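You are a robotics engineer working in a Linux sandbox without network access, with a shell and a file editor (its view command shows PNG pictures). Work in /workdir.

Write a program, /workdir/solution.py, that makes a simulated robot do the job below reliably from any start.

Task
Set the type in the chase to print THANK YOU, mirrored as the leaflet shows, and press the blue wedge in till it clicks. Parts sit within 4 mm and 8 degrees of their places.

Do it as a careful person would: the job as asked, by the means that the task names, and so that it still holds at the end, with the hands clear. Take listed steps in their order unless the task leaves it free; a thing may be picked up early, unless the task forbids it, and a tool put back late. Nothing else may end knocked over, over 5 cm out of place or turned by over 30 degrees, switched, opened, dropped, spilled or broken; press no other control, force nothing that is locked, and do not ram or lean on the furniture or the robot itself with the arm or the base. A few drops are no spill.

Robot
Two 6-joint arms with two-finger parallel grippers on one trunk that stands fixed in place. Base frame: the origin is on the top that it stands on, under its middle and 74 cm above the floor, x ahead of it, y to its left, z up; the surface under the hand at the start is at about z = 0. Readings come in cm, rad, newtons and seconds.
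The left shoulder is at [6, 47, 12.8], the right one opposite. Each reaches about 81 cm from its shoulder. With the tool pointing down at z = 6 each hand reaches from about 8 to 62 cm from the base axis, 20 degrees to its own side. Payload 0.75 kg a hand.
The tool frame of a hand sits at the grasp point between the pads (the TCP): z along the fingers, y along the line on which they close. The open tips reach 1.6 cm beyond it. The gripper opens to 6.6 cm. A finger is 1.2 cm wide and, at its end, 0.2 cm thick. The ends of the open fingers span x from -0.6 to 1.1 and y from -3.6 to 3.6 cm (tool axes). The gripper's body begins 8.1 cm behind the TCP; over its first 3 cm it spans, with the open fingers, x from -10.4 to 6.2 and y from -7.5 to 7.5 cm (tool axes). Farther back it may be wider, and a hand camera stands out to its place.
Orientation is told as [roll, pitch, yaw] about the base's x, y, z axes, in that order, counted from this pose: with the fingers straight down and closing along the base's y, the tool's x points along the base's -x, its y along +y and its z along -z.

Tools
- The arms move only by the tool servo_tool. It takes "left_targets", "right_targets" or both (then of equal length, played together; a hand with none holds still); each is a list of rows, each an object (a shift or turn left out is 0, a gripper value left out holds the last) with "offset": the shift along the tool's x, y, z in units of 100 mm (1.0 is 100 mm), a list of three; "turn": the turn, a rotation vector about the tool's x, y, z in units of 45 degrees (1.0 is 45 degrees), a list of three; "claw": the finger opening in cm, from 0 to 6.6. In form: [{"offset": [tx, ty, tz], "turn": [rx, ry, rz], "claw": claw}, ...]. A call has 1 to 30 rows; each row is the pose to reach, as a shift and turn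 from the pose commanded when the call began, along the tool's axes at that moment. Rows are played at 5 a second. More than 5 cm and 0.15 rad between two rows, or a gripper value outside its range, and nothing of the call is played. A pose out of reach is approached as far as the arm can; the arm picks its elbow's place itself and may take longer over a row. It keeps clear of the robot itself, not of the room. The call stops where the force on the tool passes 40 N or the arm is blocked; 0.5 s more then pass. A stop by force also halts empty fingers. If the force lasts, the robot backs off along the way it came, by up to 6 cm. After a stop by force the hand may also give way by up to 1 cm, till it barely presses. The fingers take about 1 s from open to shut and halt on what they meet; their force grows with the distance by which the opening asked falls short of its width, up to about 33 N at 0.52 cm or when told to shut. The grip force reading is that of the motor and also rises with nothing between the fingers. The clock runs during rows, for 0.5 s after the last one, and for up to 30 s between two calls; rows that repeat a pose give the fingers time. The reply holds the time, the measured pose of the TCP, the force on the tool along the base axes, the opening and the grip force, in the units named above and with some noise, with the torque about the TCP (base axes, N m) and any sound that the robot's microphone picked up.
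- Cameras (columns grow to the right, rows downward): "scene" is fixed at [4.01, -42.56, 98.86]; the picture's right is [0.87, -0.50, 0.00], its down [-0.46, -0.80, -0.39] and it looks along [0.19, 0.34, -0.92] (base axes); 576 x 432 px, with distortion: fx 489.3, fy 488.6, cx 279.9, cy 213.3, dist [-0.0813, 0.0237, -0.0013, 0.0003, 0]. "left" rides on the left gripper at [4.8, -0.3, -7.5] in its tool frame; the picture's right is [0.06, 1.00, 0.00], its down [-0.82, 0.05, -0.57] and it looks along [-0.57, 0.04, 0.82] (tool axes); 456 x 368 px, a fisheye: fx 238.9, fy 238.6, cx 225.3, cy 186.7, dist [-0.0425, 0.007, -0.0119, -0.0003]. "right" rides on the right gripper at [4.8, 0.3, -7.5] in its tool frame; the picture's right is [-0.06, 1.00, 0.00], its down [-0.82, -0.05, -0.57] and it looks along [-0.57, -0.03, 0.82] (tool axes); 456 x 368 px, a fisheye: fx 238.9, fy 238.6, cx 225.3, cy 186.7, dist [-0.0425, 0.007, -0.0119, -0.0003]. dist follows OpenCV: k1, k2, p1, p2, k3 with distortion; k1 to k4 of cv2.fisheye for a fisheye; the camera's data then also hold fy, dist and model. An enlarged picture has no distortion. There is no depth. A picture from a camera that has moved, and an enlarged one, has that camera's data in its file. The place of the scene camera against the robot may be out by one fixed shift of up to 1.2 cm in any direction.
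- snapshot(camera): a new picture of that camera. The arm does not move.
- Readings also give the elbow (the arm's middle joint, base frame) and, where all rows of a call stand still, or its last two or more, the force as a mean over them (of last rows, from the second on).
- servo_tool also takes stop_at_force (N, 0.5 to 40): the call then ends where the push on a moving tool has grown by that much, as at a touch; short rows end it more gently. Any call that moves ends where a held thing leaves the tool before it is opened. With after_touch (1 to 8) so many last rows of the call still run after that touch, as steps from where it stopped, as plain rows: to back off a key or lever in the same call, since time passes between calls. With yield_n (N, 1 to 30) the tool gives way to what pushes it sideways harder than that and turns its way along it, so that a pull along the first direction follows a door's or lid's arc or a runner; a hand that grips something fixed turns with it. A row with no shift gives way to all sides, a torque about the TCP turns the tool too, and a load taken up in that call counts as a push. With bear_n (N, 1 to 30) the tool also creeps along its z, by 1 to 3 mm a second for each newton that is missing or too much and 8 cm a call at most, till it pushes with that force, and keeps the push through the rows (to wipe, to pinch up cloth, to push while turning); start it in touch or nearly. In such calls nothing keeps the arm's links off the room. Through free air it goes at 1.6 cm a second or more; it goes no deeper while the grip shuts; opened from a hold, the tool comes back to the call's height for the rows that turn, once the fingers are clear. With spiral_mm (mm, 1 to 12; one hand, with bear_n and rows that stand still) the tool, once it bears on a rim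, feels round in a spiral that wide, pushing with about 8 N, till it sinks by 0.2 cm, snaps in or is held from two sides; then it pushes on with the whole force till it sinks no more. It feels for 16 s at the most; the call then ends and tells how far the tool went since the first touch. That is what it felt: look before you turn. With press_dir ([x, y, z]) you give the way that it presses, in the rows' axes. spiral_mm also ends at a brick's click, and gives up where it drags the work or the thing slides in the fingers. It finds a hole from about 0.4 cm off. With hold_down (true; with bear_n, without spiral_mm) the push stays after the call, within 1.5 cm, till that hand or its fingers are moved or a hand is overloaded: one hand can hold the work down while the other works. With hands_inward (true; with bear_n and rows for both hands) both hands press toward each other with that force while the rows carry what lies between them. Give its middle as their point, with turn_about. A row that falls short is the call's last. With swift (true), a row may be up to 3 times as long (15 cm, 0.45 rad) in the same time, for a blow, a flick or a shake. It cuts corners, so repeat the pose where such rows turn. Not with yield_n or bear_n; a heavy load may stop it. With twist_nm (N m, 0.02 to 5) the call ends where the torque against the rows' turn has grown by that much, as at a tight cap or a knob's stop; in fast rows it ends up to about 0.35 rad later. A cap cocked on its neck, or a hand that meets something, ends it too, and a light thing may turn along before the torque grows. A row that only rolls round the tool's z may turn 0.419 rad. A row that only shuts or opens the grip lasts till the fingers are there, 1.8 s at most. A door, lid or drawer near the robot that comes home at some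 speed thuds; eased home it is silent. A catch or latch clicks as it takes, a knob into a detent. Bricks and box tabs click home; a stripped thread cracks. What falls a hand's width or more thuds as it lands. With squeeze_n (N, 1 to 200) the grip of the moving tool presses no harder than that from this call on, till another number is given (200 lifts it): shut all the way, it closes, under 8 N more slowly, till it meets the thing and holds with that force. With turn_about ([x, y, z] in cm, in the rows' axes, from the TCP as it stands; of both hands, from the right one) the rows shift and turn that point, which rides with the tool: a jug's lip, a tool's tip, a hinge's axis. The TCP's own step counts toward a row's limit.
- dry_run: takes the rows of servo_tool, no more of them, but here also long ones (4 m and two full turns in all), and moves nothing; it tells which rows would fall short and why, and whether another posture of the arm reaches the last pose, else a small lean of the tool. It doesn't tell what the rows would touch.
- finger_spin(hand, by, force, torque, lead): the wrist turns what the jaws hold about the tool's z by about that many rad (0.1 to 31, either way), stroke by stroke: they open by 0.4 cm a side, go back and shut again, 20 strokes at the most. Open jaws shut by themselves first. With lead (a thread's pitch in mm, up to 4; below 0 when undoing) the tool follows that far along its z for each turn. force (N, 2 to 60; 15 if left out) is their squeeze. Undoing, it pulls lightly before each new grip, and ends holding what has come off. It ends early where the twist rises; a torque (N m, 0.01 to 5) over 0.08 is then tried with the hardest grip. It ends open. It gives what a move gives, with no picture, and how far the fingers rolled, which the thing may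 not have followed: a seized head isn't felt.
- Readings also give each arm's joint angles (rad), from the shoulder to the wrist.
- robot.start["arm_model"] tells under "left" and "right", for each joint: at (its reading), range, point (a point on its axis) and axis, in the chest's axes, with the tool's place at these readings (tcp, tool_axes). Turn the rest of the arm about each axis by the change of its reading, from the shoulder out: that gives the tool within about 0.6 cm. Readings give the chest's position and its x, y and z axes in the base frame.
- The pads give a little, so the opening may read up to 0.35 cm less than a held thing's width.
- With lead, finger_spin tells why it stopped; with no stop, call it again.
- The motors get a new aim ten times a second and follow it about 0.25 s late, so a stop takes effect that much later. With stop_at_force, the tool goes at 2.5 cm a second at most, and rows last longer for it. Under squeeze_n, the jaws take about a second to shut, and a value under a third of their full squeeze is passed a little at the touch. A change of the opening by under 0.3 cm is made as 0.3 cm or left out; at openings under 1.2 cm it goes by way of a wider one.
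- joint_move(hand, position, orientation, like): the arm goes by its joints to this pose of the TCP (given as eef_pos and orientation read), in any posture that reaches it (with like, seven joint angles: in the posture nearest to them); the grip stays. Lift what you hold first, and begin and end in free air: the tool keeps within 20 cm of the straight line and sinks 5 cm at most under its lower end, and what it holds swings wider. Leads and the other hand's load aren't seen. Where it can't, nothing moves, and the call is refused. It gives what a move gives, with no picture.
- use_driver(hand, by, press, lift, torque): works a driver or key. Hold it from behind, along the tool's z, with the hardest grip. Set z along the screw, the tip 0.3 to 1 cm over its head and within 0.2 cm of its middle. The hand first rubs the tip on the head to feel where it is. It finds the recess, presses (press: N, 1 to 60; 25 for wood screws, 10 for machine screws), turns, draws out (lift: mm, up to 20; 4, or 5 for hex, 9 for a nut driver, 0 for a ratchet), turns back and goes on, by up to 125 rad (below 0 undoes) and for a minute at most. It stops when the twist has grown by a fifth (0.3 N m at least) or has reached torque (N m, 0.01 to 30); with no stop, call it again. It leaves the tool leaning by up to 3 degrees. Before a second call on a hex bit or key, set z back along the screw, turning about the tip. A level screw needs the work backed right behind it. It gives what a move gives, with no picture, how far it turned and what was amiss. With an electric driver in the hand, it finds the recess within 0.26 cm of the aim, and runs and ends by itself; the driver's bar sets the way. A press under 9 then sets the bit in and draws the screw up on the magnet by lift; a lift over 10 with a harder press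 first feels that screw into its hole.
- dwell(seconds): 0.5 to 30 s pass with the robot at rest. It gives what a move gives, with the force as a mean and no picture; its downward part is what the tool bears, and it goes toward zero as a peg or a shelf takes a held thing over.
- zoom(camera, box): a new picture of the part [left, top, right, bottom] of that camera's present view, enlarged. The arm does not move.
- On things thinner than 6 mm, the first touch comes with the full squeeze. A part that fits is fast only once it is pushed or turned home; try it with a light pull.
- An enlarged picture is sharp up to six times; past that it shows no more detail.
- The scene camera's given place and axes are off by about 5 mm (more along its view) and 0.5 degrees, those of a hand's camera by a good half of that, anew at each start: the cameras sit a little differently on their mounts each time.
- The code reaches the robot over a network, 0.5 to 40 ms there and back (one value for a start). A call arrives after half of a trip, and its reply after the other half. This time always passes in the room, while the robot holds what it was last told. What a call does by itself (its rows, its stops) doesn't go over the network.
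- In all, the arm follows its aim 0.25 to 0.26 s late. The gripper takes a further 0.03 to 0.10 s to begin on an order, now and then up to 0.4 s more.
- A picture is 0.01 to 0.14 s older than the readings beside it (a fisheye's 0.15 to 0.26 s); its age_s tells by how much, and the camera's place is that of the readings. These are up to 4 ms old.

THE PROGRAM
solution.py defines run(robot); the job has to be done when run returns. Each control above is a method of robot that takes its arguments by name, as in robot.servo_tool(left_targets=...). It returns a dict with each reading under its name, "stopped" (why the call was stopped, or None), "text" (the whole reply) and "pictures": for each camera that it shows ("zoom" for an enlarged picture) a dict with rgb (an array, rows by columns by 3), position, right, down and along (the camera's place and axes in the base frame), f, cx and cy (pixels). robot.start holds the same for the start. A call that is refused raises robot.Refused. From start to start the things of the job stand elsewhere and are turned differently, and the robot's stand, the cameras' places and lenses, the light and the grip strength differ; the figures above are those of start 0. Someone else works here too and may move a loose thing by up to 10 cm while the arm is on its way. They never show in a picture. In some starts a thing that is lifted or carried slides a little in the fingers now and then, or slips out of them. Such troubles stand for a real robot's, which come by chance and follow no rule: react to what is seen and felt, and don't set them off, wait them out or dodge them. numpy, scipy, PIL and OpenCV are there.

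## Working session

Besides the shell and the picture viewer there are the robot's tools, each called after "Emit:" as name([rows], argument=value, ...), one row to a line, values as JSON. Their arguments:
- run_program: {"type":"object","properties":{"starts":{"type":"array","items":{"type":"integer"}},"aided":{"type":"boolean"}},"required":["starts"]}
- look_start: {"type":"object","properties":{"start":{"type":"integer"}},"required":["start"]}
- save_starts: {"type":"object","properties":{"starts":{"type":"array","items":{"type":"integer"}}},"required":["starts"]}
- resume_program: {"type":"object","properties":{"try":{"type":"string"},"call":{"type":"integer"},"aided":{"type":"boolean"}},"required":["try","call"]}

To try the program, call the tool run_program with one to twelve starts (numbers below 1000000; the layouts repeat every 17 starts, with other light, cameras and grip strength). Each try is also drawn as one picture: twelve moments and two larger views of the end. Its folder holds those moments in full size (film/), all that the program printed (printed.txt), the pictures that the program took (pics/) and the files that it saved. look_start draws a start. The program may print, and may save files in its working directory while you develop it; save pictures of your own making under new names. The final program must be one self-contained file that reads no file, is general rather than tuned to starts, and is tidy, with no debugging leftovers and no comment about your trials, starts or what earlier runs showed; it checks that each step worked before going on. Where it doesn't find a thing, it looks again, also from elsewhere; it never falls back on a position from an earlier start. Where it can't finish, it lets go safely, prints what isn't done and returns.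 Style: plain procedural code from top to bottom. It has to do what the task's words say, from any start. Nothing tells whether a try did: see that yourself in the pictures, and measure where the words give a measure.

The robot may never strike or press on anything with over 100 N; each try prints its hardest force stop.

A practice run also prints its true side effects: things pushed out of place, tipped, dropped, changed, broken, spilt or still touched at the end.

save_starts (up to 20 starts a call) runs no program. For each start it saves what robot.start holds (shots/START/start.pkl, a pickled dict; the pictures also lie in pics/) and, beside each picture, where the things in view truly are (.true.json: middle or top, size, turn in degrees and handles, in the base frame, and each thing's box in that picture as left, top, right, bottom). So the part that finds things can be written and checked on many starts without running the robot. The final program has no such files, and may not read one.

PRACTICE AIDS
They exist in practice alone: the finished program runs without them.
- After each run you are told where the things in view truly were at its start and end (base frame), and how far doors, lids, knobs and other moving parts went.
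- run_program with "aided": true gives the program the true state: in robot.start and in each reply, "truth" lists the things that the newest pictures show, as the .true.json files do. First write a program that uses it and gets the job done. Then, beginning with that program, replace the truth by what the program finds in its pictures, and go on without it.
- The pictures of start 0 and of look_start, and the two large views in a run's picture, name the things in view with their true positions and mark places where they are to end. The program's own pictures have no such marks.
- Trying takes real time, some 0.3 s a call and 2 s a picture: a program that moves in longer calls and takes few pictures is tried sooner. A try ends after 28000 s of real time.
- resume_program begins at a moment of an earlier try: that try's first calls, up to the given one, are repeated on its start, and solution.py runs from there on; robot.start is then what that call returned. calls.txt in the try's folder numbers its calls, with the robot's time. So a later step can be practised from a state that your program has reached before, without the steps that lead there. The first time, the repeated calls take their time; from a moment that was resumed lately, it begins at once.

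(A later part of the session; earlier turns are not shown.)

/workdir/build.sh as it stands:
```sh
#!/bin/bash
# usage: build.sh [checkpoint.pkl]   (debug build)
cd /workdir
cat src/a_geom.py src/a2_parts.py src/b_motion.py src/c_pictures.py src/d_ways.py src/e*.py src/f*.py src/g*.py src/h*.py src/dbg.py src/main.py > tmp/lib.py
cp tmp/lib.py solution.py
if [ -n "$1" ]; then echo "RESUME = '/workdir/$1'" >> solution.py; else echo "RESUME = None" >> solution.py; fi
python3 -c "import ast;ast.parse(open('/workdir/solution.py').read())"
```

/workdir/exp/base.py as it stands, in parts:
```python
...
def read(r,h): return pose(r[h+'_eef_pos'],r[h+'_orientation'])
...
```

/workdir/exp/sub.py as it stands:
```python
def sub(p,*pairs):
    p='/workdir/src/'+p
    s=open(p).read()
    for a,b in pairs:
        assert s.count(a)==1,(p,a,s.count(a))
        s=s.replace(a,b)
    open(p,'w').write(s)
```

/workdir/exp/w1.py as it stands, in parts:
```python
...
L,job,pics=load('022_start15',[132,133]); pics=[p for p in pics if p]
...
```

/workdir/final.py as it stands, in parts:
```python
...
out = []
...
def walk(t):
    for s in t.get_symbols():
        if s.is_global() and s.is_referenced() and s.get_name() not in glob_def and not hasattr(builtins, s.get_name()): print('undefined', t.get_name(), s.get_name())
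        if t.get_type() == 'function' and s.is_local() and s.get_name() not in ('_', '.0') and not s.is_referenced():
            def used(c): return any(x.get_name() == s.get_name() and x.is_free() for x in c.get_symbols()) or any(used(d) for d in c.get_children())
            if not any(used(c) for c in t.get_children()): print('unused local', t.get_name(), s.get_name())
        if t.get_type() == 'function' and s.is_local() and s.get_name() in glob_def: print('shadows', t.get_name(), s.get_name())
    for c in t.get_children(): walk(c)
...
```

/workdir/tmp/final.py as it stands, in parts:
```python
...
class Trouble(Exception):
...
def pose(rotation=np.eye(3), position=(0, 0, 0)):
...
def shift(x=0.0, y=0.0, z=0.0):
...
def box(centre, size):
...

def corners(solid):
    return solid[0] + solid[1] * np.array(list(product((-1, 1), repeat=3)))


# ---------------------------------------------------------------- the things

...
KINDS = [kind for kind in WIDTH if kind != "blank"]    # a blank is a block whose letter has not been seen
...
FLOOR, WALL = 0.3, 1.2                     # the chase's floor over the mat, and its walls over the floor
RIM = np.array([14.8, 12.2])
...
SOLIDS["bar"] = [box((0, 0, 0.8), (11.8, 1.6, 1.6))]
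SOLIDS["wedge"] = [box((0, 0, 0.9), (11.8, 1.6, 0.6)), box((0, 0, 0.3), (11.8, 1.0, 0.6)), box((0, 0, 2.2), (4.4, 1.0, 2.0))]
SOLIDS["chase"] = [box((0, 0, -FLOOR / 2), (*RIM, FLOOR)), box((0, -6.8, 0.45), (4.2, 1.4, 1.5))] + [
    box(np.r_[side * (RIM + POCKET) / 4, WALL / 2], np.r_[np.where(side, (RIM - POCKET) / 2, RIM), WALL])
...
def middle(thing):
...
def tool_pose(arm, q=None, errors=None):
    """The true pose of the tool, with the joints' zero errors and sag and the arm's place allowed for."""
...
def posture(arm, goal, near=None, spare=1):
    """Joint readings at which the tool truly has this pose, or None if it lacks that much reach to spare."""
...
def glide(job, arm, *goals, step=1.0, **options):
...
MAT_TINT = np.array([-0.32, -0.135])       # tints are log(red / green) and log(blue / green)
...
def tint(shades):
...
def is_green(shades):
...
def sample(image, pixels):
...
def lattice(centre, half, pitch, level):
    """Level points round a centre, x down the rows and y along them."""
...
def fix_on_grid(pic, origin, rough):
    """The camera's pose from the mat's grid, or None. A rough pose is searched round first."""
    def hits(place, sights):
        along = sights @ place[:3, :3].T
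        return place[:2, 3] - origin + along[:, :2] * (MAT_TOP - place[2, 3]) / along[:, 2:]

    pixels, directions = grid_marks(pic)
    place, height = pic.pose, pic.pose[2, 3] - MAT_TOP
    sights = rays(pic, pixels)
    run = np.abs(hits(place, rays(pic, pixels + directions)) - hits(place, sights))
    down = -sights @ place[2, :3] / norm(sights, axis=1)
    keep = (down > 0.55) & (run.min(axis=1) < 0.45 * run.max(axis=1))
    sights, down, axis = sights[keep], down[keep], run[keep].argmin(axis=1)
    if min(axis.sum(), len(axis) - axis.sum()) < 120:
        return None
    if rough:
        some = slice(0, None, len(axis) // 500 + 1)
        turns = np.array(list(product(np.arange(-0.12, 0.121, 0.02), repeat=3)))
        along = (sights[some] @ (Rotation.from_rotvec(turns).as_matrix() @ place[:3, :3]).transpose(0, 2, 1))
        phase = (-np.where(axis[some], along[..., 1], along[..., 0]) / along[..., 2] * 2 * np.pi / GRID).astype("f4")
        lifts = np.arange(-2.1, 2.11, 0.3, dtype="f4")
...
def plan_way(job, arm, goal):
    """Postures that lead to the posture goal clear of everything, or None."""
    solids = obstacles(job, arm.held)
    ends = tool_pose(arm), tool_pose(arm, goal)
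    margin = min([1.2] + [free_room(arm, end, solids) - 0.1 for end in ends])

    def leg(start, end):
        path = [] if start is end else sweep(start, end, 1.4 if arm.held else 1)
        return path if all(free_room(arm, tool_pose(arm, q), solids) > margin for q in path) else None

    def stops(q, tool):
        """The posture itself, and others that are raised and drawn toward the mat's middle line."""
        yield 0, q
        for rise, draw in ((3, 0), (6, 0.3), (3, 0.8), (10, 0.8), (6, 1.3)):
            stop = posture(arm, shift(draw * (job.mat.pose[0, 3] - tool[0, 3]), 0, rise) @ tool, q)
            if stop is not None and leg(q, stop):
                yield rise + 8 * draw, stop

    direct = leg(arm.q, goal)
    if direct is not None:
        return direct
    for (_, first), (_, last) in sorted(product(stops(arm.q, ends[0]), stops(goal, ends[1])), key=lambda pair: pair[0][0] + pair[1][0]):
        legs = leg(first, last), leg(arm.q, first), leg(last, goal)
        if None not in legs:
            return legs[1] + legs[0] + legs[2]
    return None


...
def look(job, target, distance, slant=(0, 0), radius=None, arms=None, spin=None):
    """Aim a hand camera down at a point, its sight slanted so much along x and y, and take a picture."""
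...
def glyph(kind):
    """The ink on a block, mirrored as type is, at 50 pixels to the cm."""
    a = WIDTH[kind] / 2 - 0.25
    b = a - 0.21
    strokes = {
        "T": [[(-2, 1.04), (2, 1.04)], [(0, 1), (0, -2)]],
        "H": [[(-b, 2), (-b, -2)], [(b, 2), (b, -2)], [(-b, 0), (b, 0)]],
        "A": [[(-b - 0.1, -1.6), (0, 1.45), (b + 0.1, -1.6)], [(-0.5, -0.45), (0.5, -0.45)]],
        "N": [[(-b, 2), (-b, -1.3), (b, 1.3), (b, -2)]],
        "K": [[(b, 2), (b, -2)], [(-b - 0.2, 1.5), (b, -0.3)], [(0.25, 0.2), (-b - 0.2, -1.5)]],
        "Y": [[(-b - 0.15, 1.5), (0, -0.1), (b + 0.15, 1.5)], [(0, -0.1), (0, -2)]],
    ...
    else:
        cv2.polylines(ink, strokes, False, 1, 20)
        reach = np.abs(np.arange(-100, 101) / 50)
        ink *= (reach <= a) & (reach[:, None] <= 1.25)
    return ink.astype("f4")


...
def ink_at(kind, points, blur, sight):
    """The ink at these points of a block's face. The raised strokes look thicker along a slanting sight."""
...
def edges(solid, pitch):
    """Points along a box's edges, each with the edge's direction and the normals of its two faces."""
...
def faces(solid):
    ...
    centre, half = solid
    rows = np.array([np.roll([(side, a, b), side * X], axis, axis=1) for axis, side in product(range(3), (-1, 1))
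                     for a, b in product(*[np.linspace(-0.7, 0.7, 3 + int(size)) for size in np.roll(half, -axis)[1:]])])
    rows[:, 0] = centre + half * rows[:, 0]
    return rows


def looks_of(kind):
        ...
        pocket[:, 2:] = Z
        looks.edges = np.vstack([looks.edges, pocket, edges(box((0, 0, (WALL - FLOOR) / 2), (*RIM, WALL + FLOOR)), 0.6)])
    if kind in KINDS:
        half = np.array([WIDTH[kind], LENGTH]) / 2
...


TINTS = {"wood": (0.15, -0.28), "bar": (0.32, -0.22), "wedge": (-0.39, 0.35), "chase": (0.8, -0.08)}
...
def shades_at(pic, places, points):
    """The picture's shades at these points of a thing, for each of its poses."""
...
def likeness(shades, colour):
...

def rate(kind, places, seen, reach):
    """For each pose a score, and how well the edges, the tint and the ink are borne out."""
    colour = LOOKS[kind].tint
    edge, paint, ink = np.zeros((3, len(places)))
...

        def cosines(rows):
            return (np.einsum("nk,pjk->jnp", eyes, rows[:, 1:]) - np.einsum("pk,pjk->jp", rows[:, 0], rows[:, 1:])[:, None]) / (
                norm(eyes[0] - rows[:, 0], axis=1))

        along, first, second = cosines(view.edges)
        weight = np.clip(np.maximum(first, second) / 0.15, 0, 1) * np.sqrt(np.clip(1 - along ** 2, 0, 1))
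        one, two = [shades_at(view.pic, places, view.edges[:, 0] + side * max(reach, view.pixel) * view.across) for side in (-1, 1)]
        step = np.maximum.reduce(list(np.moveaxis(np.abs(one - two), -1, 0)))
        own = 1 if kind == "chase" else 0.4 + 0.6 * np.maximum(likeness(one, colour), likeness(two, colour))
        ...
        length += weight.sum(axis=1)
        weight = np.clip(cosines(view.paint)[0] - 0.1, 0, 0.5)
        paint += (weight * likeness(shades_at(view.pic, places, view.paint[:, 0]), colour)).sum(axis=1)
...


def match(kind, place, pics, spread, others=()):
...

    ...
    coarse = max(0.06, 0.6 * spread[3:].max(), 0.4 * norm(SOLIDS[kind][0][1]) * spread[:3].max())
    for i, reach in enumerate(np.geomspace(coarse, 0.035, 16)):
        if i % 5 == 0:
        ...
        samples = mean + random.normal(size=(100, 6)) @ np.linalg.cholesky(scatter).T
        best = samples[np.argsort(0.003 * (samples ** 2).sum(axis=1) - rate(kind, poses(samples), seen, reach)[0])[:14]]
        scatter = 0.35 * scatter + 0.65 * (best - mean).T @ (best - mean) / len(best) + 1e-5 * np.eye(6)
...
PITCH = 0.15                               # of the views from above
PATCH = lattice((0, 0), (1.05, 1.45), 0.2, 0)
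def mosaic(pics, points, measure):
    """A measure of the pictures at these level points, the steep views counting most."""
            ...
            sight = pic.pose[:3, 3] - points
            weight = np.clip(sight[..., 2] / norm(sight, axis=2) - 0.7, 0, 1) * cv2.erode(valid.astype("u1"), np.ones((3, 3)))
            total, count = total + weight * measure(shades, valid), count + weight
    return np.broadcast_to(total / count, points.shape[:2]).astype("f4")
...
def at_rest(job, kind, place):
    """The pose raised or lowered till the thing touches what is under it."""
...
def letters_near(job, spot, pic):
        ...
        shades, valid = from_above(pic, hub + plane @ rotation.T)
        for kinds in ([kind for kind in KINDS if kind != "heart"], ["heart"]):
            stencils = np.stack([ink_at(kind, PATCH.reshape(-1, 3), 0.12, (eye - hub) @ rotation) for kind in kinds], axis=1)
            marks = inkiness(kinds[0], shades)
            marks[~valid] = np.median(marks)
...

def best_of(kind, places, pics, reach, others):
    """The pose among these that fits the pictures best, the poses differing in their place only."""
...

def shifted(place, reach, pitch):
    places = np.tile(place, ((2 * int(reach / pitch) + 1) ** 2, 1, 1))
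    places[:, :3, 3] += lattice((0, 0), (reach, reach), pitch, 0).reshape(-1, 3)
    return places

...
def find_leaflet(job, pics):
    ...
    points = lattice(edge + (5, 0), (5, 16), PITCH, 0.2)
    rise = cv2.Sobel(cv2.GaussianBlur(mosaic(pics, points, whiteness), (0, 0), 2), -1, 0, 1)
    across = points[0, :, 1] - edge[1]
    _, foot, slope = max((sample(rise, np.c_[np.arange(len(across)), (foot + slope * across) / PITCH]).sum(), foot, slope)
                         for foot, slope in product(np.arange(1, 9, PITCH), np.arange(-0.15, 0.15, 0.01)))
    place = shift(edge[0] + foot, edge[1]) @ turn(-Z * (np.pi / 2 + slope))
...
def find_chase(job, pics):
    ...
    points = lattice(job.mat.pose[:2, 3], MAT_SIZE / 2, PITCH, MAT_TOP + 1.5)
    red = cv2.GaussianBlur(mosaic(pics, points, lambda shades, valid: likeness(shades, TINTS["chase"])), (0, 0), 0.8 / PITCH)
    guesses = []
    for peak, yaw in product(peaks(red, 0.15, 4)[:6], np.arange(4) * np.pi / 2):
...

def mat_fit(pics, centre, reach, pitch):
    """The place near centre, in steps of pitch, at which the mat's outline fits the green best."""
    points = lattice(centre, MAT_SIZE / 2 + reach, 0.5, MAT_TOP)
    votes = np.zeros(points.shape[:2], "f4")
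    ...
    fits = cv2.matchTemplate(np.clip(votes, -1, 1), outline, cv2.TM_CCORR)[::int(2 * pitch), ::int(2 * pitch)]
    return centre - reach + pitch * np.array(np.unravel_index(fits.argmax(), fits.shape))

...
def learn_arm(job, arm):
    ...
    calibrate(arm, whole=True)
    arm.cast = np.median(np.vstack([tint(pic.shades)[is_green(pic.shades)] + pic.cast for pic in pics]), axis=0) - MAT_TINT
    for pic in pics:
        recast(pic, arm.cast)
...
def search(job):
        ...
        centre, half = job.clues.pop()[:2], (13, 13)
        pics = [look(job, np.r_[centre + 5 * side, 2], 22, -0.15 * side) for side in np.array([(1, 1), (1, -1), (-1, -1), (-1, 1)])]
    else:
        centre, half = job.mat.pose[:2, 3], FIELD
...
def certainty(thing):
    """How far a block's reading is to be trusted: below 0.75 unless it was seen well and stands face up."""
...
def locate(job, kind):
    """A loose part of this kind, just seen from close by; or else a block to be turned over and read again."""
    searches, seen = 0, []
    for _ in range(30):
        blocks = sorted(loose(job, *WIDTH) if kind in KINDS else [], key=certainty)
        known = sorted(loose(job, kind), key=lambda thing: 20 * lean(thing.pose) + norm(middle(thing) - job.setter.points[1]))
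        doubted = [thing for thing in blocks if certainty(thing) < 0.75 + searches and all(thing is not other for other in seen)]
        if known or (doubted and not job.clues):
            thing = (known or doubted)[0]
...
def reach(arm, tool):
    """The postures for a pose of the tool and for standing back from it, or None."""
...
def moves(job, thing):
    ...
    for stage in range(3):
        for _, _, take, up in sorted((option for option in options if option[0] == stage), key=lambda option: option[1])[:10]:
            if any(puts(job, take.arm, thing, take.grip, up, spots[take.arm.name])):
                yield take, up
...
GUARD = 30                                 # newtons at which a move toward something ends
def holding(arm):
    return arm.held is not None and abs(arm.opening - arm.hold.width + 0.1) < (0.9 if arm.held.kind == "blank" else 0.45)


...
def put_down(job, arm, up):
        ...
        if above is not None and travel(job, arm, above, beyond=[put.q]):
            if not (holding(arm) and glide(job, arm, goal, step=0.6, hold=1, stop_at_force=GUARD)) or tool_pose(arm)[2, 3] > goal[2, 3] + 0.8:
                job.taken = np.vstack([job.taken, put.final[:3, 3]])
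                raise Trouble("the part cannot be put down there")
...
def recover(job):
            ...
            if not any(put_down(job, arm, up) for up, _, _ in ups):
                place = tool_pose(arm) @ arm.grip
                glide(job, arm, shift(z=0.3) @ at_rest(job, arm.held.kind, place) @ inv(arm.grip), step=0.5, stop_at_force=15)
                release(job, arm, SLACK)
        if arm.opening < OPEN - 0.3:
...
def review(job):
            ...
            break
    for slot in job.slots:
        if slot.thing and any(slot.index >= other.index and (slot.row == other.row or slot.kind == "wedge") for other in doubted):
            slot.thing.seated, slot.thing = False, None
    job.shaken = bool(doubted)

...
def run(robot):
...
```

```bash
cd /workdir && python3 - <<'E'
exec(open('exp/sub.py').read())
sub('a_geom.py',('''

def corners(solid):
    return solid[0] + solid[1] * np.array(list(product((-1, 1), repeat=3)))
''',''))
sub('a2_parts.py',('''box((0, 0, 0.3), (11.8, 1.0, 0.6)), box((0, 0, 2.2)''','''box((0, 0, 0.3), (11.8, 1.0, 0.6)),
                   box((0, 0, 2.2)'''))
sub('c_pictures.py',('''    run = np.abs(hits''','''    course = np.abs(hits'''),('''(run.min(axis=1) < 0.45 * run.max(axis=1))''','''(course.min(axis=1) < 0.45 * course.max(axis=1))'''),('run[keep]','course[keep]'))
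sub('d_ways.py',('''        for rise, draw in ((3, 0), (6, 0.3), (3, 0.8), (10, 0.8), (6, 1.3)):
            stop = posture(arm, shift(draw * (job.mat.pose[0, 3] - tool[0, 3]), 0, rise) @ tool, q)
            if stop is not None and leg(q, stop):
                yield rise + 8 * draw, stop''','''        for lift, draw in ((3, 0), (6, 0.3), (3, 0.8), (10, 0.8), (6, 1.3)):
            stop = posture(arm, shift(draw * (job.mat.pose[0, 3] - tool[0, 3]), 0, lift) @ tool, q)
            if stop is not None and leg(q, stop):
                yield lift + 8 * draw, stop'''),
('''    for (_, first), (_, last) in sorted(product(stops(arm.q, ends[0]), stops(goal, ends[1])), key=lambda pair: pair[0][0] + pair[1][0]):
''','''    detours = product(stops(arm.q, ends[0]), stops(goal, ends[1]))
    for (_, first), (_, last) in sorted(detours, key=lambda pair: pair[0][0] + pair[1][0]):
'''))
sub('e1_match.py',
('''        reach = np.abs(np.arange(-100, 101) / 50)
        ink *= (reach <= a) & (reach[:, None] <= 1.25)''','''        out = np.abs(np.arange(-100, 101) / 50)
        ink *= (out <= a) & (out[:, None] <= 1.25)'''),
('''    rows = np.array([np.roll([(side, a, b), side * X], axis, axis=1) for axis, side in product(range(3), (-1, 1))
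                     for a, b in product(*[np.linspace(-0.7, 0.7, 3 + int(size)) for size in np.roll(half, -axis)[1:]])])
''','''    steps = [np.linspace(-0.7, 0.7, 3 + int(size)) for size in half]
    rows = np.array([np.roll([(side, a, b), side * X], axis, axis=1) for axis, side in product(range(3), (-1, 1))
                     for a, b in product(steps[axis - 2], steps[axis - 1])])
'''),
('''        looks.edges = np.vstack([looks.edges, pocket, edges(box((0, 0, (WALL - FLOOR) / 2), (*RIM, WALL + FLOOR)), 0.6)])
''','''        rim = edges(box((0, 0, (WALL - FLOOR) / 2), (*RIM, WALL + FLOOR)), 0.6)
        looks.edges = np.vstack([looks.edges, pocket, rim])
'''),
('''def rate(kind, places, seen, reach):
    """For each pose a score, and how well the edges, the tint and the ink are borne out."""
''','''def cosines(eyes, rows):
    """For each direction of these edges or faces, its cosines with the ways from the points to the eyes."""
    levels = np.einsum("pk,pjk->jp", rows[:, 0], rows[:, 1:])[:, None]
    return (np.einsum("nk,pjk->jnp", eyes, rows[:, 1:]) - levels) / norm(eyes[0] - rows[:, 0], axis=1)


def rate(kind, places, seen, span):
    """For each pose a score, and how well the edges, the tint and the ink are borne out.

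    An edge is judged by the shades at span to either side of it.
    """
'''),
('''
        def cosines(rows):
            return (np.einsum("nk,pjk->jnp", eyes, rows[:, 1:]) - np.einsum("pk,pjk->jp", rows[:, 0], rows[:, 1:])[:, None]) / (
                norm(eyes[0] - rows[:, 0], axis=1))

        along, first, second = cosines(view.edges)
''','''        along, first, second = cosines(eyes, view.edges)
'''),
('''        one, two = [shades_at(view.pic, places, view.edges[:, 0] + side * max(reach, view.pixel) * view.across) for side in (-1, 1)]
''','''        aside = max(span, view.pixel) * view.across
        one, two = [shades_at(view.pic, places, view.edges[:, 0] + side * aside) for side in (-1, 1)]
'''),
('cosines(view.paint)','cosines(eyes, view.paint)'),
('for i, reach in enumerate','for i, span in enumerate'),
('seen, reach)[0])[:14]]','seen, span)[0])[:14]]'))
sub('e2_find.py',
('''            weight = np.clip(sight[..., 2] / norm(sight, axis=2) - 0.7, 0, 1) * cv2.erode(valid.astype("u1"), np.ones((3, 3)))
''','''            steepness = np.clip(sight[..., 2] / norm(sight, axis=2) - 0.7, 0, 1)
            weight = steepness * cv2.erode(valid.astype("u1"), np.ones((3, 3)))
'''),
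('''        for kinds in ([kind for kind in KINDS if kind != "heart"], ["heart"]):
            stencils = np.stack([ink_at(kind, PATCH.reshape(-1, 3), 0.12, (eye - hub) @ rotation) for kind in kinds], axis=1)
''','''        sight = (eye - hub) @ rotation
        for kinds in ([kind for kind in KINDS if kind != "heart"], ["heart"]):
            stencils = np.stack([ink_at(kind, PATCH.reshape(-1, 3), 0.12, sight) for kind in kinds], axis=1)
'''),
('def best_of(kind, places, pics, reach, others)','def best_of(kind, places, pics, span, others)'),
('seen, reach)[0]','seen, span)[0]'),
('''def shifted(place, reach, pitch):
    places = np.tile(place, ((2 * int(reach / pitch) + 1) ** 2, 1, 1))
    places[:, :3, 3] += lattice((0, 0), (reach, reach), pitch, 0).reshape(-1, 3)
''','''def shifted(place, half, pitch):
    """Copies of a pose all over a level square round it."""
    places = np.tile(place, ((2 * int(half / pitch) + 1) ** 2, 1, 1))
    places[:, :3, 3] += lattice((0, 0), (half, half), pitch, 0).reshape(-1, 3)
'''),
('''    rise = cv2.Sobel(cv2.GaussianBlur(mosaic(pics, points, whiteness), (0, 0), 2), -1, 0, 1)
''','''    step = cv2.Sobel(cv2.GaussianBlur(mosaic(pics, points, whiteness), (0, 0), 2), -1, 0, 1)
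'''),
('''    _, foot, slope = max((sample(rise, np.c_[np.arange(len(across)), (foot + slope * across) / PITCH]).sum(), foot, slope)
''','''    columns = np.arange(len(across))
    _, foot, slope = max((sample(step, np.c_[columns, (foot + slope * across) / PITCH]).sum(), foot, slope)
'''),
('''    red = cv2.GaussianBlur(mosaic(pics, points, lambda shades, valid: likeness(shades, TINTS["chase"])), (0, 0), 0.8 / PITCH)
''','''    red = mosaic(pics, points, lambda shades, valid: likeness(shades, TINTS["chase"]))
    red = cv2.GaussianBlur(red, (0, 0), 0.8 / PITCH)
'''))
sub('f_survey.py',
('''def mat_fit(pics, centre, reach, pitch):''','''def mat_fit(pics, centre, doubt, pitch):'''),('MAT_SIZE / 2 + reach','MAT_SIZE / 2 + doubt'),('centre - reach + pitch','centre - doubt + pitch'),
('''    arm.cast = np.median(np.vstack([tint(pic.shades)[is_green(pic.shades)] + pic.cast for pic in pics]), axis=0) - MAT_TINT
''','''    greens = np.vstack([tint(pic.shades)[is_green(pic.shades)] + pic.cast for pic in pics])
    arm.cast = np.median(greens, axis=0) - MAT_TINT
'''),
('''        pics = [look(job, np.r_[centre + 5 * side, 2], 22, -0.15 * side) for side in np.array([(1, 1), (1, -1), (-1, -1), (-1, 1)])]
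''','''        sides = np.array([(1, 1), (1, -1), (-1, -1), (-1, 1)])
        pics = [look(job, np.r_[centre + 5 * side, 2], 22, -0.15 * side) for side in sides]
'''),
('''    searches, seen = 0, []
''','''    searches, seen, shoulder = 0, [], job.setter.points[1]
'''),
('''norm(middle(thing) - job.setter.points[1]))
        doubted = [thing for thing in blocks if certainty(thing) < 0.75 + searches and all(thing is not other for other in seen)]
''','''norm(middle(thing) - shoulder))
        doubted = [thing for thing in blocks
                   if certainty(thing) < 0.75 + searches and all(thing is not other for other in seen)]
'''))
sub('g_plan.py',
('''        for _, _, take, up in sorted((option for option in options if option[0] == stage), key=lambda option: option[1])[:10]:
''','''        cheapest = sorted((option for option in options if option[0] == stage), key=lambda option: option[1])[:10]
        for _, _, take, up in cheapest:
'''))
sub('h_work.py',
('''    return arm.held is not None and abs(arm.opening - arm.hold.width + 0.1) < (0.9 if arm.held.kind == "blank" else 0.45)
''','''    """Whether the fingers stand as far apart as the part that they should hold is wide."""
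    if arm.held is None:
        return False
    return abs(arm.opening - arm.hold.width + 0.1) < (0.9 if arm.held.kind == "blank" else 0.45)
'''),
('''            if not (holding(arm) and glide(job, arm, goal, step=0.6, hold=1, stop_at_force=GUARD)) or tool_pose(arm)[2, 3] > goal[2, 3] + 0.8:
''','''            lowered = holding(arm) and glide(job, arm, goal, step=0.6, hold=1, stop_at_force=GUARD)
            if not lowered or tool_pose(arm)[2, 3] > goal[2, 3] + 0.8:
'''),
('''                place = tool_pose(arm) @ arm.grip
                glide(job, arm, shift(z=0.3) @ at_rest(job, arm.held.kind, place) @ inv(arm.grip), step=0.5, stop_at_force=15)
''','''                place = at_rest(job, arm.held.kind, tool_pose(arm) @ arm.grip)
                glide(job, arm, shift(z=0.3) @ place @ inv(arm.grip), step=0.5, stop_at_force=15)
'''),
('''        if slot.thing and any(slot.index >= other.index and (slot.row == other.row or slot.kind == "wedge") for other in doubted):
''','''        shuts_in = any(slot.index >= other.index and (slot.row == other.row or slot.kind == "wedge") for other in doubted)
        if slot.thing and shuts_in:
'''))
E
sed -i "s/        if t.get_type() == 'function' and s.is_local() and s.get_name() in glob_def: print/        if t.get_type() == 'function' and s.is_local() and s.get_name() in glob_def and s.get_name() not in ('x','y','up','side','kind','solid','width','blur'): print/; s/if not any(used(c) for c in t.get_children()): print('unused local', t.get_name(), s.get_name())/pass/" final.py; python3 final.py tmp/final.py; ./build.sh; export OMP_NUM_THREADS=1 OPENBLAS_NUM_THREADS=1; python3 exp/w1.py | tail -1; python3 exp/f3.py 0 011_start22; cat exp/t1.py
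```

```text
1810 122 shuts_in = any(slot.index >= other.index and (slot.row == other.row or slot.kind == "wedge") for other in doubted)
1900 lines
(array([ 36.43, -24.85,   1.51]), 100, np.float64(0.99), np.float64(0.62), np.float64(0.96))
011_start22 1+42s leaflet 18.7 -88.9 -89.0 | H90->blank90 d0.2 e0.65 p0.99 i0.00 f0.0 | N90->blank90 d0.1 e0.61 p0.98 i0.00 f0.0 | chase0->chase0 d0.7 e0.69 p0.64 i0.00 f0.0
exec(open('/workdir/exp/off.py').read())
job=restore(SimpleNamespace(start={},Refused=Exception),'tmp/ck_test.pkl')
print([t.kind for t in strays(job)])
for d in (0,.05,.1,.2):
    job.daring=np.float64(d)
    for t in strays(job):
        t0=time.time(); m=next(moves(job,t),None)
        print(d,t.kind,len(list(setting_takes(job,t,t.pose))),m and (m[0].arm.name,m[0].grip.width,m[0].grip.cost,np.round(m[0].cost,2)),'%.1f'%(time.time()-t0))
for sl in job.slots[5:]:
    arm=job.setter; arm.grip=inv(setting_grips(job,sl.kind)[0].tool); arm.opening=2.9
    print(sl.kind,[[np.round(p[:3,3],2).tolist() for p in w] for w in route(job,arm,sl,0)])
```

```bash
cd /workdir && python3 - <<'E'
exec(open('exp/sub.py').read())
sub('h_work.py',('''    for slot in job.slots:
        shuts_in = any(slot.index >= other.index and (slot.row == other.row or slot.kind == "wedge") for other in doubted)
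        if slot.thing and shuts_in:
''','''    for slot, other in product(job.slots, doubted):
        if slot.thing and slot.index >= other.index and (slot.row == other.row or slot.kind == "wedge"):
'''))
E
./build.sh; export OMP_NUM_THREADS=1 OPENBLAS_NUM_THREADS=1; python3 exp/t1.py; python3 final.py; tail -60 solution.py
```

```text
['wedge', 'O', 'U', 'Y', 'heart', 'heart']
0 wedge 2 ('right', 4.4, 0, np.float64(-0.38)) 0.3
0 O 0 None 0.6
0 U 0 None 0.7
0 Y 0 None 0.6
0 heart 0 None 0.6
0 heart 0 None 0.6
0.05 wedge 2 ('right', 4.4, 0, np.float64(-0.37)) 0.3
0.05 O 0 None 1.2
0.05 U 0 None 1.3
0.05 Y 0 None 1.3
0.05 heart 0 ('right', 3.0, 2, np.float64(2.75)) 1.2
0.05 heart 0 ('right', 3.0, 2, np.float64(2.78)) 1.2
0.1 wedge 2 ('right', 4.4, 0, np.float64(-0.34)) 0.2
0.1 O 0 None 1.2
0.1 U 0 None 1.2
0.1 Y 0 None 1.2
0.1 heart 2 ('right', 3.0, 2, np.float64(2.32)) 1.2
0.1 heart 2 ('right', 3.0, 2, np.float64(2.36)) 1.2
0.2 wedge 2 ('right', 4.4, 0, np.float64(-0.27)) 0.3
0.2 O 0 None 1.2
0.2 U 0 None 1.3
0.2 Y 0 None 1.2
0.2 heart 2 ('right', 3.0, 2, np.float64(2.48)) 1.2
0.2 heart 2 ('right', 3.0, 2, np.float64(2.36)) 1.2
bar [[[-0.5, -1.02, 4.0], [-0.5, -1.02, 1.05], [0.2, -1.02, 1.05], [0.12, -1.02, 0.55], [-0.03, -1.02, 0.12]], []]
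heart [[[-0.35, -0.35, 3.5], [-0.35, -0.35, 0.54]], [[-0.35, 0.12, 0.54], [0.2, -0.03, 0.54], [0.08, -0.06, 0.27]]]
Y [[[-0.35, -0.38, 3.5], [-0.35, -0.38, 0.54]], [[-0.35, 0.12, 0.54], [0.2, -0.03, 0.54], [0.08, -0.06, 0.27]]]
O [[[-0.35, -0.42, 3.5], [-0.35, -0.42, 0.54]], [[-0.35, 0.12, 0.54], [0.2, -0.03, 0.54], [0.08, -0.06, 0.27]]]
U [[[-0.35, -0.46, 3.5], [-0.35, -0.46, 0.54]], [[-0.35, 0.12, 0.54], [0.2, -0.03, 0.54], [0.08, -0.06, 0.27]]]
heart [[[-0.35, -0.49, 3.5], [-0.35, -0.49, 1.45], [0.2, -0.49, 1.45], [0.1, -0.49, 0.54]], [[0.05, 0.1, 0.54], [0.08, -0.06, 0.27]]]
wedge [[[-0.5, -0.35, 3.5], [-0.5, -0.35, 1.55], [-0.5, 0.1, 1.55], [-0.5, -0.17, 1.55], [-0.5, -0.17, 1.05], [0.2, -0.17, 1.05], [0.12, -0.17, 0.55], [-0.03, -0.17, 0.12]], []]
1899 lines
    return True


# ---------------------------------------------------------------- the job

def start_job(robot):
    job = SimpleNamespace(
        robot=robot, arms=[make_arm(robot.start, name) for name in ("left", "right")], slots=make_slots(),
        mat=make_thing("mat", shift()), leaflet=make_thing("leaflet", shift()), things=[], clues=[],
        locked=False, daring=0.0, shaken=False, random=np.random.default_rng(0))
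    job.fixtures = [make_thing("trunk", shift())] + [make_thing("stand", shift(*arm.points[0, :2])) for arm in job.arms]
    for arm in job.arms:
        anchor(job, arm)
    return job


def try_recover(job):
    for _ in range(3):
        try:
            return recover(job)
        except Exception as trouble:
            print("while recovering:", trouble)


def set_type(job):
    """Fill the slots in their order. The more steps and troubles a slot takes, the less room is asked for."""
    strain = [0] * len(job.slots)
    while not all(slot.thing for slot in job.slots):
        slot = next(slot for slot in job.slots if not slot.thing)
        job.daring = 0.05 * np.clip(strain[slot.index] - 3, 0, 8)
        strain[slot.index] += 1
        if strain[slot.index] > 28:
            raise Trouble("the %s cannot be set" % slot.kind)
        try:
            found = advance(job, slot)
        except Exception as trouble:
            print("setting the %s: %s" % (slot.kind, trouble))
            strain[slot.index] += 1
            job.shaken = True
            try_recover(job)
            continue
        if not found:
            raise Trouble("the %s is not to be found" % slot.kind)


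def run(robot):
    job = start_job(robot)
    try:
        first_look(job)
        set_type(job)
    except Exception as trouble:
        print("stopping:", trouble)
        try_recover(job)
    for arm in job.arms:
        try:
            park(job, arm)
        except Exception as trouble:
            print(trouble)
    missing = [slot.kind for slot in job.slots if not slot.thing]
    print("not set: " + ", ".join(missing) if missing else "THANK YOU is set and the wedge has clicked in")
```

Emit:
run_program(starts=[101,102,103])

```text
start 101: the program ran to its end; ended at 1282 s after 713 calls; force stops 0; side effects: none; picture: runs/023_start101/film.png
truly, at the start (base frame, cm): letter t type block middle [28.1, 7.8, 2.0], turned 120.0 degrees; letter h type block middle [19.8, -7.3, 2.0], turned -162.0 degrees; letter a type block middle [18.9, -26.2, 2.0], turned 170.0 degrees; letter n type block middle [16.1, -14.3, 1.2], turned -111.0 degrees; letter k type block middle [17.5, -32.4, 1.7], turned 113.0 degrees; heart type block middle [37.9, -38.3, 2.0], turned 118.0 degrees; letter y type block middle [19.5, 18.1, 2.0], turned 35.0 degrees; letter o type block middle [34.1, 23.4, 2.0], turned 75.0 degrees; letter u type block middle [35.6, 9.6, 2.0], turned 95.0 degrees; heart type block middle [41.7, 15.5, 2.0], turned -107.0 degrees; walnut spacing bar middle [42.8, -28.5, 1.6], turned -96.0 degrees; blue locking wedge middle [42.0, -15.1, 1.6], turned 93.0 degrees; steel chase middle [29.3, -8.0, 1.6], turned -90.0 degrees; type project board middle [32.5, -8.0, 0.4], turned -90.0 degrees; letter l type block middle [29.2, -21.5, 2.0], turned -176.0 degrees; letter v type block middle [23.0, 5.5, 2.0], turned -86.0 degrees
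truly, at the end (base frame, cm): letter t type block middle [33.4, -13.1, 2.3], turned -90.0 degrees; letter h type block middle [33.3, -10.9, 2.3], turned 90.0 degrees; letter a type block middle [33.3, -8.4, 2.3], turned -90.0 degrees; letter n type block middle [33.3, -5.9, 2.3], turned 90.0 degrees; letter k type block middle [33.3, -3.5, 2.3], turned -90.0 degrees; heart type block middle [28.8, -13.0, 2.3], turned -90.0 degrees; letter y type block middle [28.7, -10.5, 2.3], turned -90.0 degrees; letter o type block middle [28.7, -8.2, 2.3], turned -90.0 degrees; letter u type block middle [28.7, -5.9, 2.3], turned -90.0 degrees; heart type block middle [28.7, -3.6, 2.3], turned -89.0 degrees; walnut spacing bar middle [31.0, -8.2, 1.9], turned 90.0 degrees; blue locking wedge middle [26.3, -8.3, 2.7], turned -89.0 degrees; letter e type block middle [23.0, -33.9, 2.0], turned 1.0 degrees; letter l type block middle [29.2, -21.5, 2.0], turned -176.0 degrees
THANK YOU is set and the wedge has clicked in

start 102: the program ran to its end; ended at 1130 s after 634 calls; force stops 0; side effects: none; picture: runs/023_start102/film.png
truly, at the start (base frame, cm): letter t type block middle [29.5, 12.3, 2.0], turned 176.0 degrees; letter h type block middle [30.7, -48.4, 2.0], turned -157.0 degrees; letter a type block middle [42.0, -49.3, 2.0], turned -153.0 degrees; letter n type block middle [34.2, 6.2, 2.0], turned -92.0 degrees; letter k type block middle [17.6, -10.9, 1.7], turned -68.0 degrees; heart type block middle [49.3, -43.0, 1.2], turned 112.0 degrees; letter y type block middle [17.7, 9.9, 1.7], turned -90.0 degrees; letter o type block middle [27.9, 6.1, 2.0], turned 138.0 degrees; letter u type block middle [41.8, 5.9, 2.0], turned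 -4.0 degrees; heart type block middle [19.2, -21.7, 2.0], turned 90.0 degrees; walnut spacing bar middle [36.9, -36.5, 1.6], turned -107.0 degrees; blue locking wedge middle [42.3, -38.0, 2.4], turned -92.0 degrees; steel chase middle [29.3, -18.0, 1.6], turned -90.0 degrees; type project board middle [32.5, -18.0, 0.4], turned -90.0 degrees; letter v type block middle [23.0, -4.5, 2.0], turned -86.0 degrees; letter l type block middle [29.2, -31.5, 2.0], turned -176.0 degrees
truly, at the end (base frame, cm): letter t type block middle [33.3, -23.0, 2.3], turned -90.0 degrees; letter h type block middle [33.4, -20.7, 2.3], turned 90.0 degrees; letter a type block middle [33.4, -18.3, 2.3], turned -90.0 degrees; letter n type block middle [33.4, -15.8, 2.3], turned -90.0 degrees; letter k type block middle [33.4, -13.4, 2.3], turned -90.0 degrees; heart type block middle [28.8, -13.4, 2.3], turned -90.0 degrees; letter y type block middle [28.8, -20.3, 2.3], turned -90.0 degrees; letter o type block middle [28.8, -18.0, 2.3], turned 90.0 degrees; letter u type block middle [28.8, -15.8, 2.3], turned -90.0 degrees; heart type block middle [28.7, -22.8, 2.3], turned -90.0 degrees; walnut spacing bar middle [31.1, -18.1, 1.9], turned 90.0 degrees; blue locking wedge middle [26.4, -18.0, 2.7], turned 90.0 degrees; letter e type block middle [23.0, -43.9, 2.0], turned 1.0 degrees; letter l type block middle [29.2, -31.5, 2.0], turned -176.0 degrees; steel chase middle [29.5, -18.1, 1.6], turned -90.0 degrees; type project board middle [32.5, -18.0, 0.4], turned -90.0 degrees
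THANK YOU is set and the wedge has clicked in

start 103: the program ran to its end; ended at 1187 s after 663 calls; force stops 0; side effects: none; picture: runs/023_start103/film.png
truly, at the start (base frame, cm): letter t type block middle [17.6, 11.0, 1.7], turned 58.0 degrees; letter h type block middle [20.0, -43.5, 2.0], turned 1.0 degrees; letter a type block middle [36.0, -47.6, 1.3], turned -36.0 degrees; letter n type block middle [18.8, -6.3, 2.0], turned 144.0 degrees; letter k type block middle [24.0, -32.7, 2.0], turned 48.0 degrees; heart type block middle [44.4, -42.9, 2.0], turned 62.0 degrees; letter y type block middle [18.9, 4.8, 2.0], turned -171.0 degrees; letter o type block middle [35.1, 6.7, 2.0], turned 127.0 degrees; letter u type block middle [35.9, 13.5, 2.0], turned 52.0 degrees; heart type block middle [27.0, 16.0, 2.0], turned 2.0 degrees; walnut spacing bar middle [37.7, -31.6, 1.6], turned -97.0 degrees; blue locking wedge middle [46.8, -26.8, 1.6], turned 75.0 degrees; steel chase middle [29.3, -13.0, 1.6], turned -90.0 degrees; type project board middle [32.5, -13.0, 0.4], turned -90.0 degrees; letter v type block middle [23.0, 0.5, 2.0], turned -86.0 degrees; letter l type block middle [29.2, -26.5, 2.0], turned -176.0 degrees
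truly, at the end (base frame, cm): letter t type block middle [33.2, -18.0, 2.3], turned -90.0 degrees; letter h type block middle [33.2, -15.7, 2.3], turned -90.0 degrees; letter a type block middle [33.2, -13.3, 2.3], turned -90.0 degrees; letter n type block middle [33.2, -10.9, 2.3], turned 90.0 degrees; letter k type block middle [33.2, -8.5, 2.3], turned -90.0 degrees; heart type block middle [28.6, -17.9, 2.3], turned -90.0 degrees; letter y type block middle [28.6, -15.4, 2.3], turned -90.0 degrees; letter o type block middle [28.6, -13.0, 2.3], turned 90.0 degrees; letter u type block middle [28.6, -10.8, 2.3], turned -90.0 degrees; heart type block middle [28.6, -8.5, 2.3], turned -90.0 degrees; walnut spacing bar middle [30.9, -13.2, 1.9], turned 90.0 degrees; blue locking wedge middle [26.2, -13.1, 2.7], turned -90.0 degrees; letter e type block middle [23.0, -38.9, 2.0], turned 1.0 degrees; letter l type block middle [29.2, -26.5, 2.0], turned -176.0 degrees
THANK YOU is set and the wedge has clicked in
```

View /workdir/runs/023_start101/film.png

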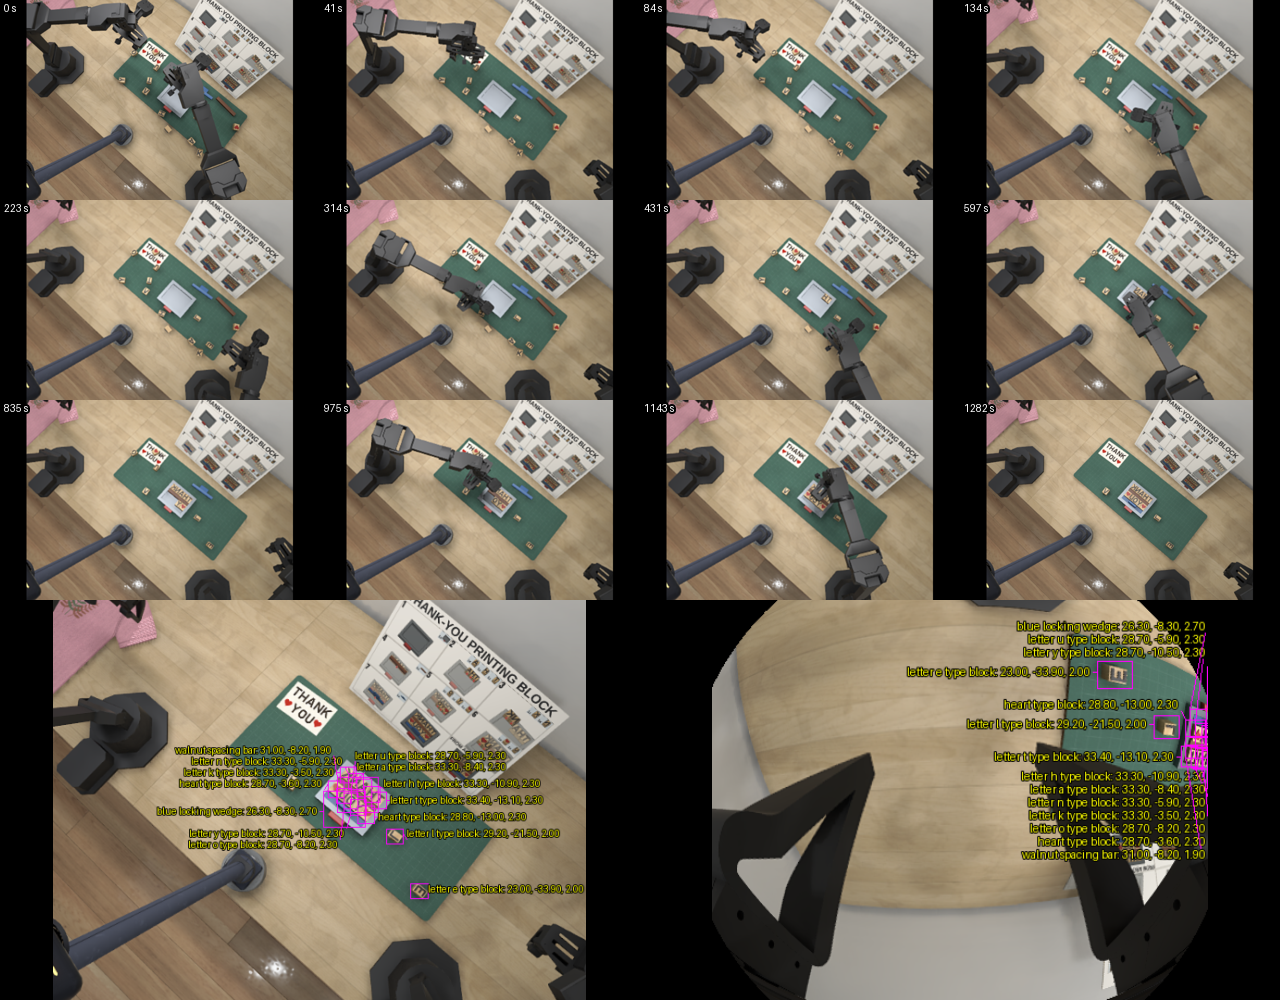

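```bash
cd /workdir && cp solution.py tmp/final_v1.py && ls runs/023_start101 && ls runs/023_start101/film && tail -5 runs/023_start101/calls.txt | cut -c1-200; cat runs/023_start10*/printed.txt; du -sh runs; df -h . | tail -1
```

```text
calls.txt
film
film.png
pics
printed.txt
solution.py
00_0s.png
01_41s.png
02_84s.png
03_134s.png
04_223s.png
05_314s.png
06_431s.png
07_597s.png
08_835s.png
09_975s.png
10_1143s.png
11_1282s.png
709 1266.8 s dry_run
710 1269.7 s servo_tool
711 1269.8 s zoom
712 1278.0 s servo_tool
713 1282.3 s servo_tool
THANK YOU is set and the wedge has clicked in
THANK YOU is set and the wedge has clicked in
THANK YOU is set and the wedge has clicked in
2.7G	runs
/dev/vda        252G  4.2G   77G   6% /
```

```bash
cd /workdir && python3 - <<'E'
import cv2, numpy as np
a=cv2.imread('runs/023_start101/film/02_84s.png'); b=cv2.imread('runs/023_start101/film/11_1282s.png')
print(a.shape)
h,w=a.shape[:2]
f=lambda im:cv2.resize(im[int(h*.15):int(h*.85),int(w*.25):int(w*.9)],None,fx=1.6*576/w,fy=1.6*576/w,interpolation=cv2.INTER_CUBIC)
cv2.imwrite('tmp/a.png',np.hstack([f(a),f(b)]))
E
```

```text
(400, 640, 3)
```

View /workdir/tmp/a.png

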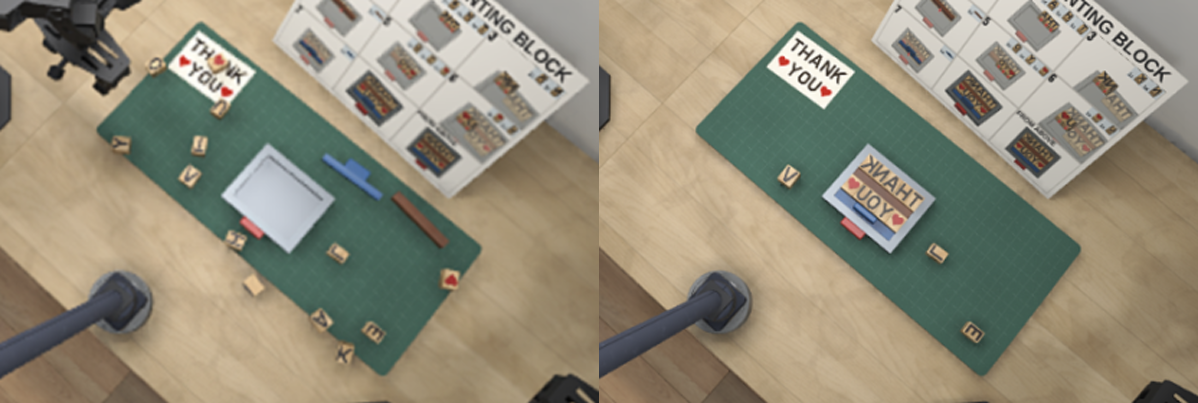

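```bash
cd /workdir && ./build.sh && tail -1 solution.py
```

```text
RESUME = None
```

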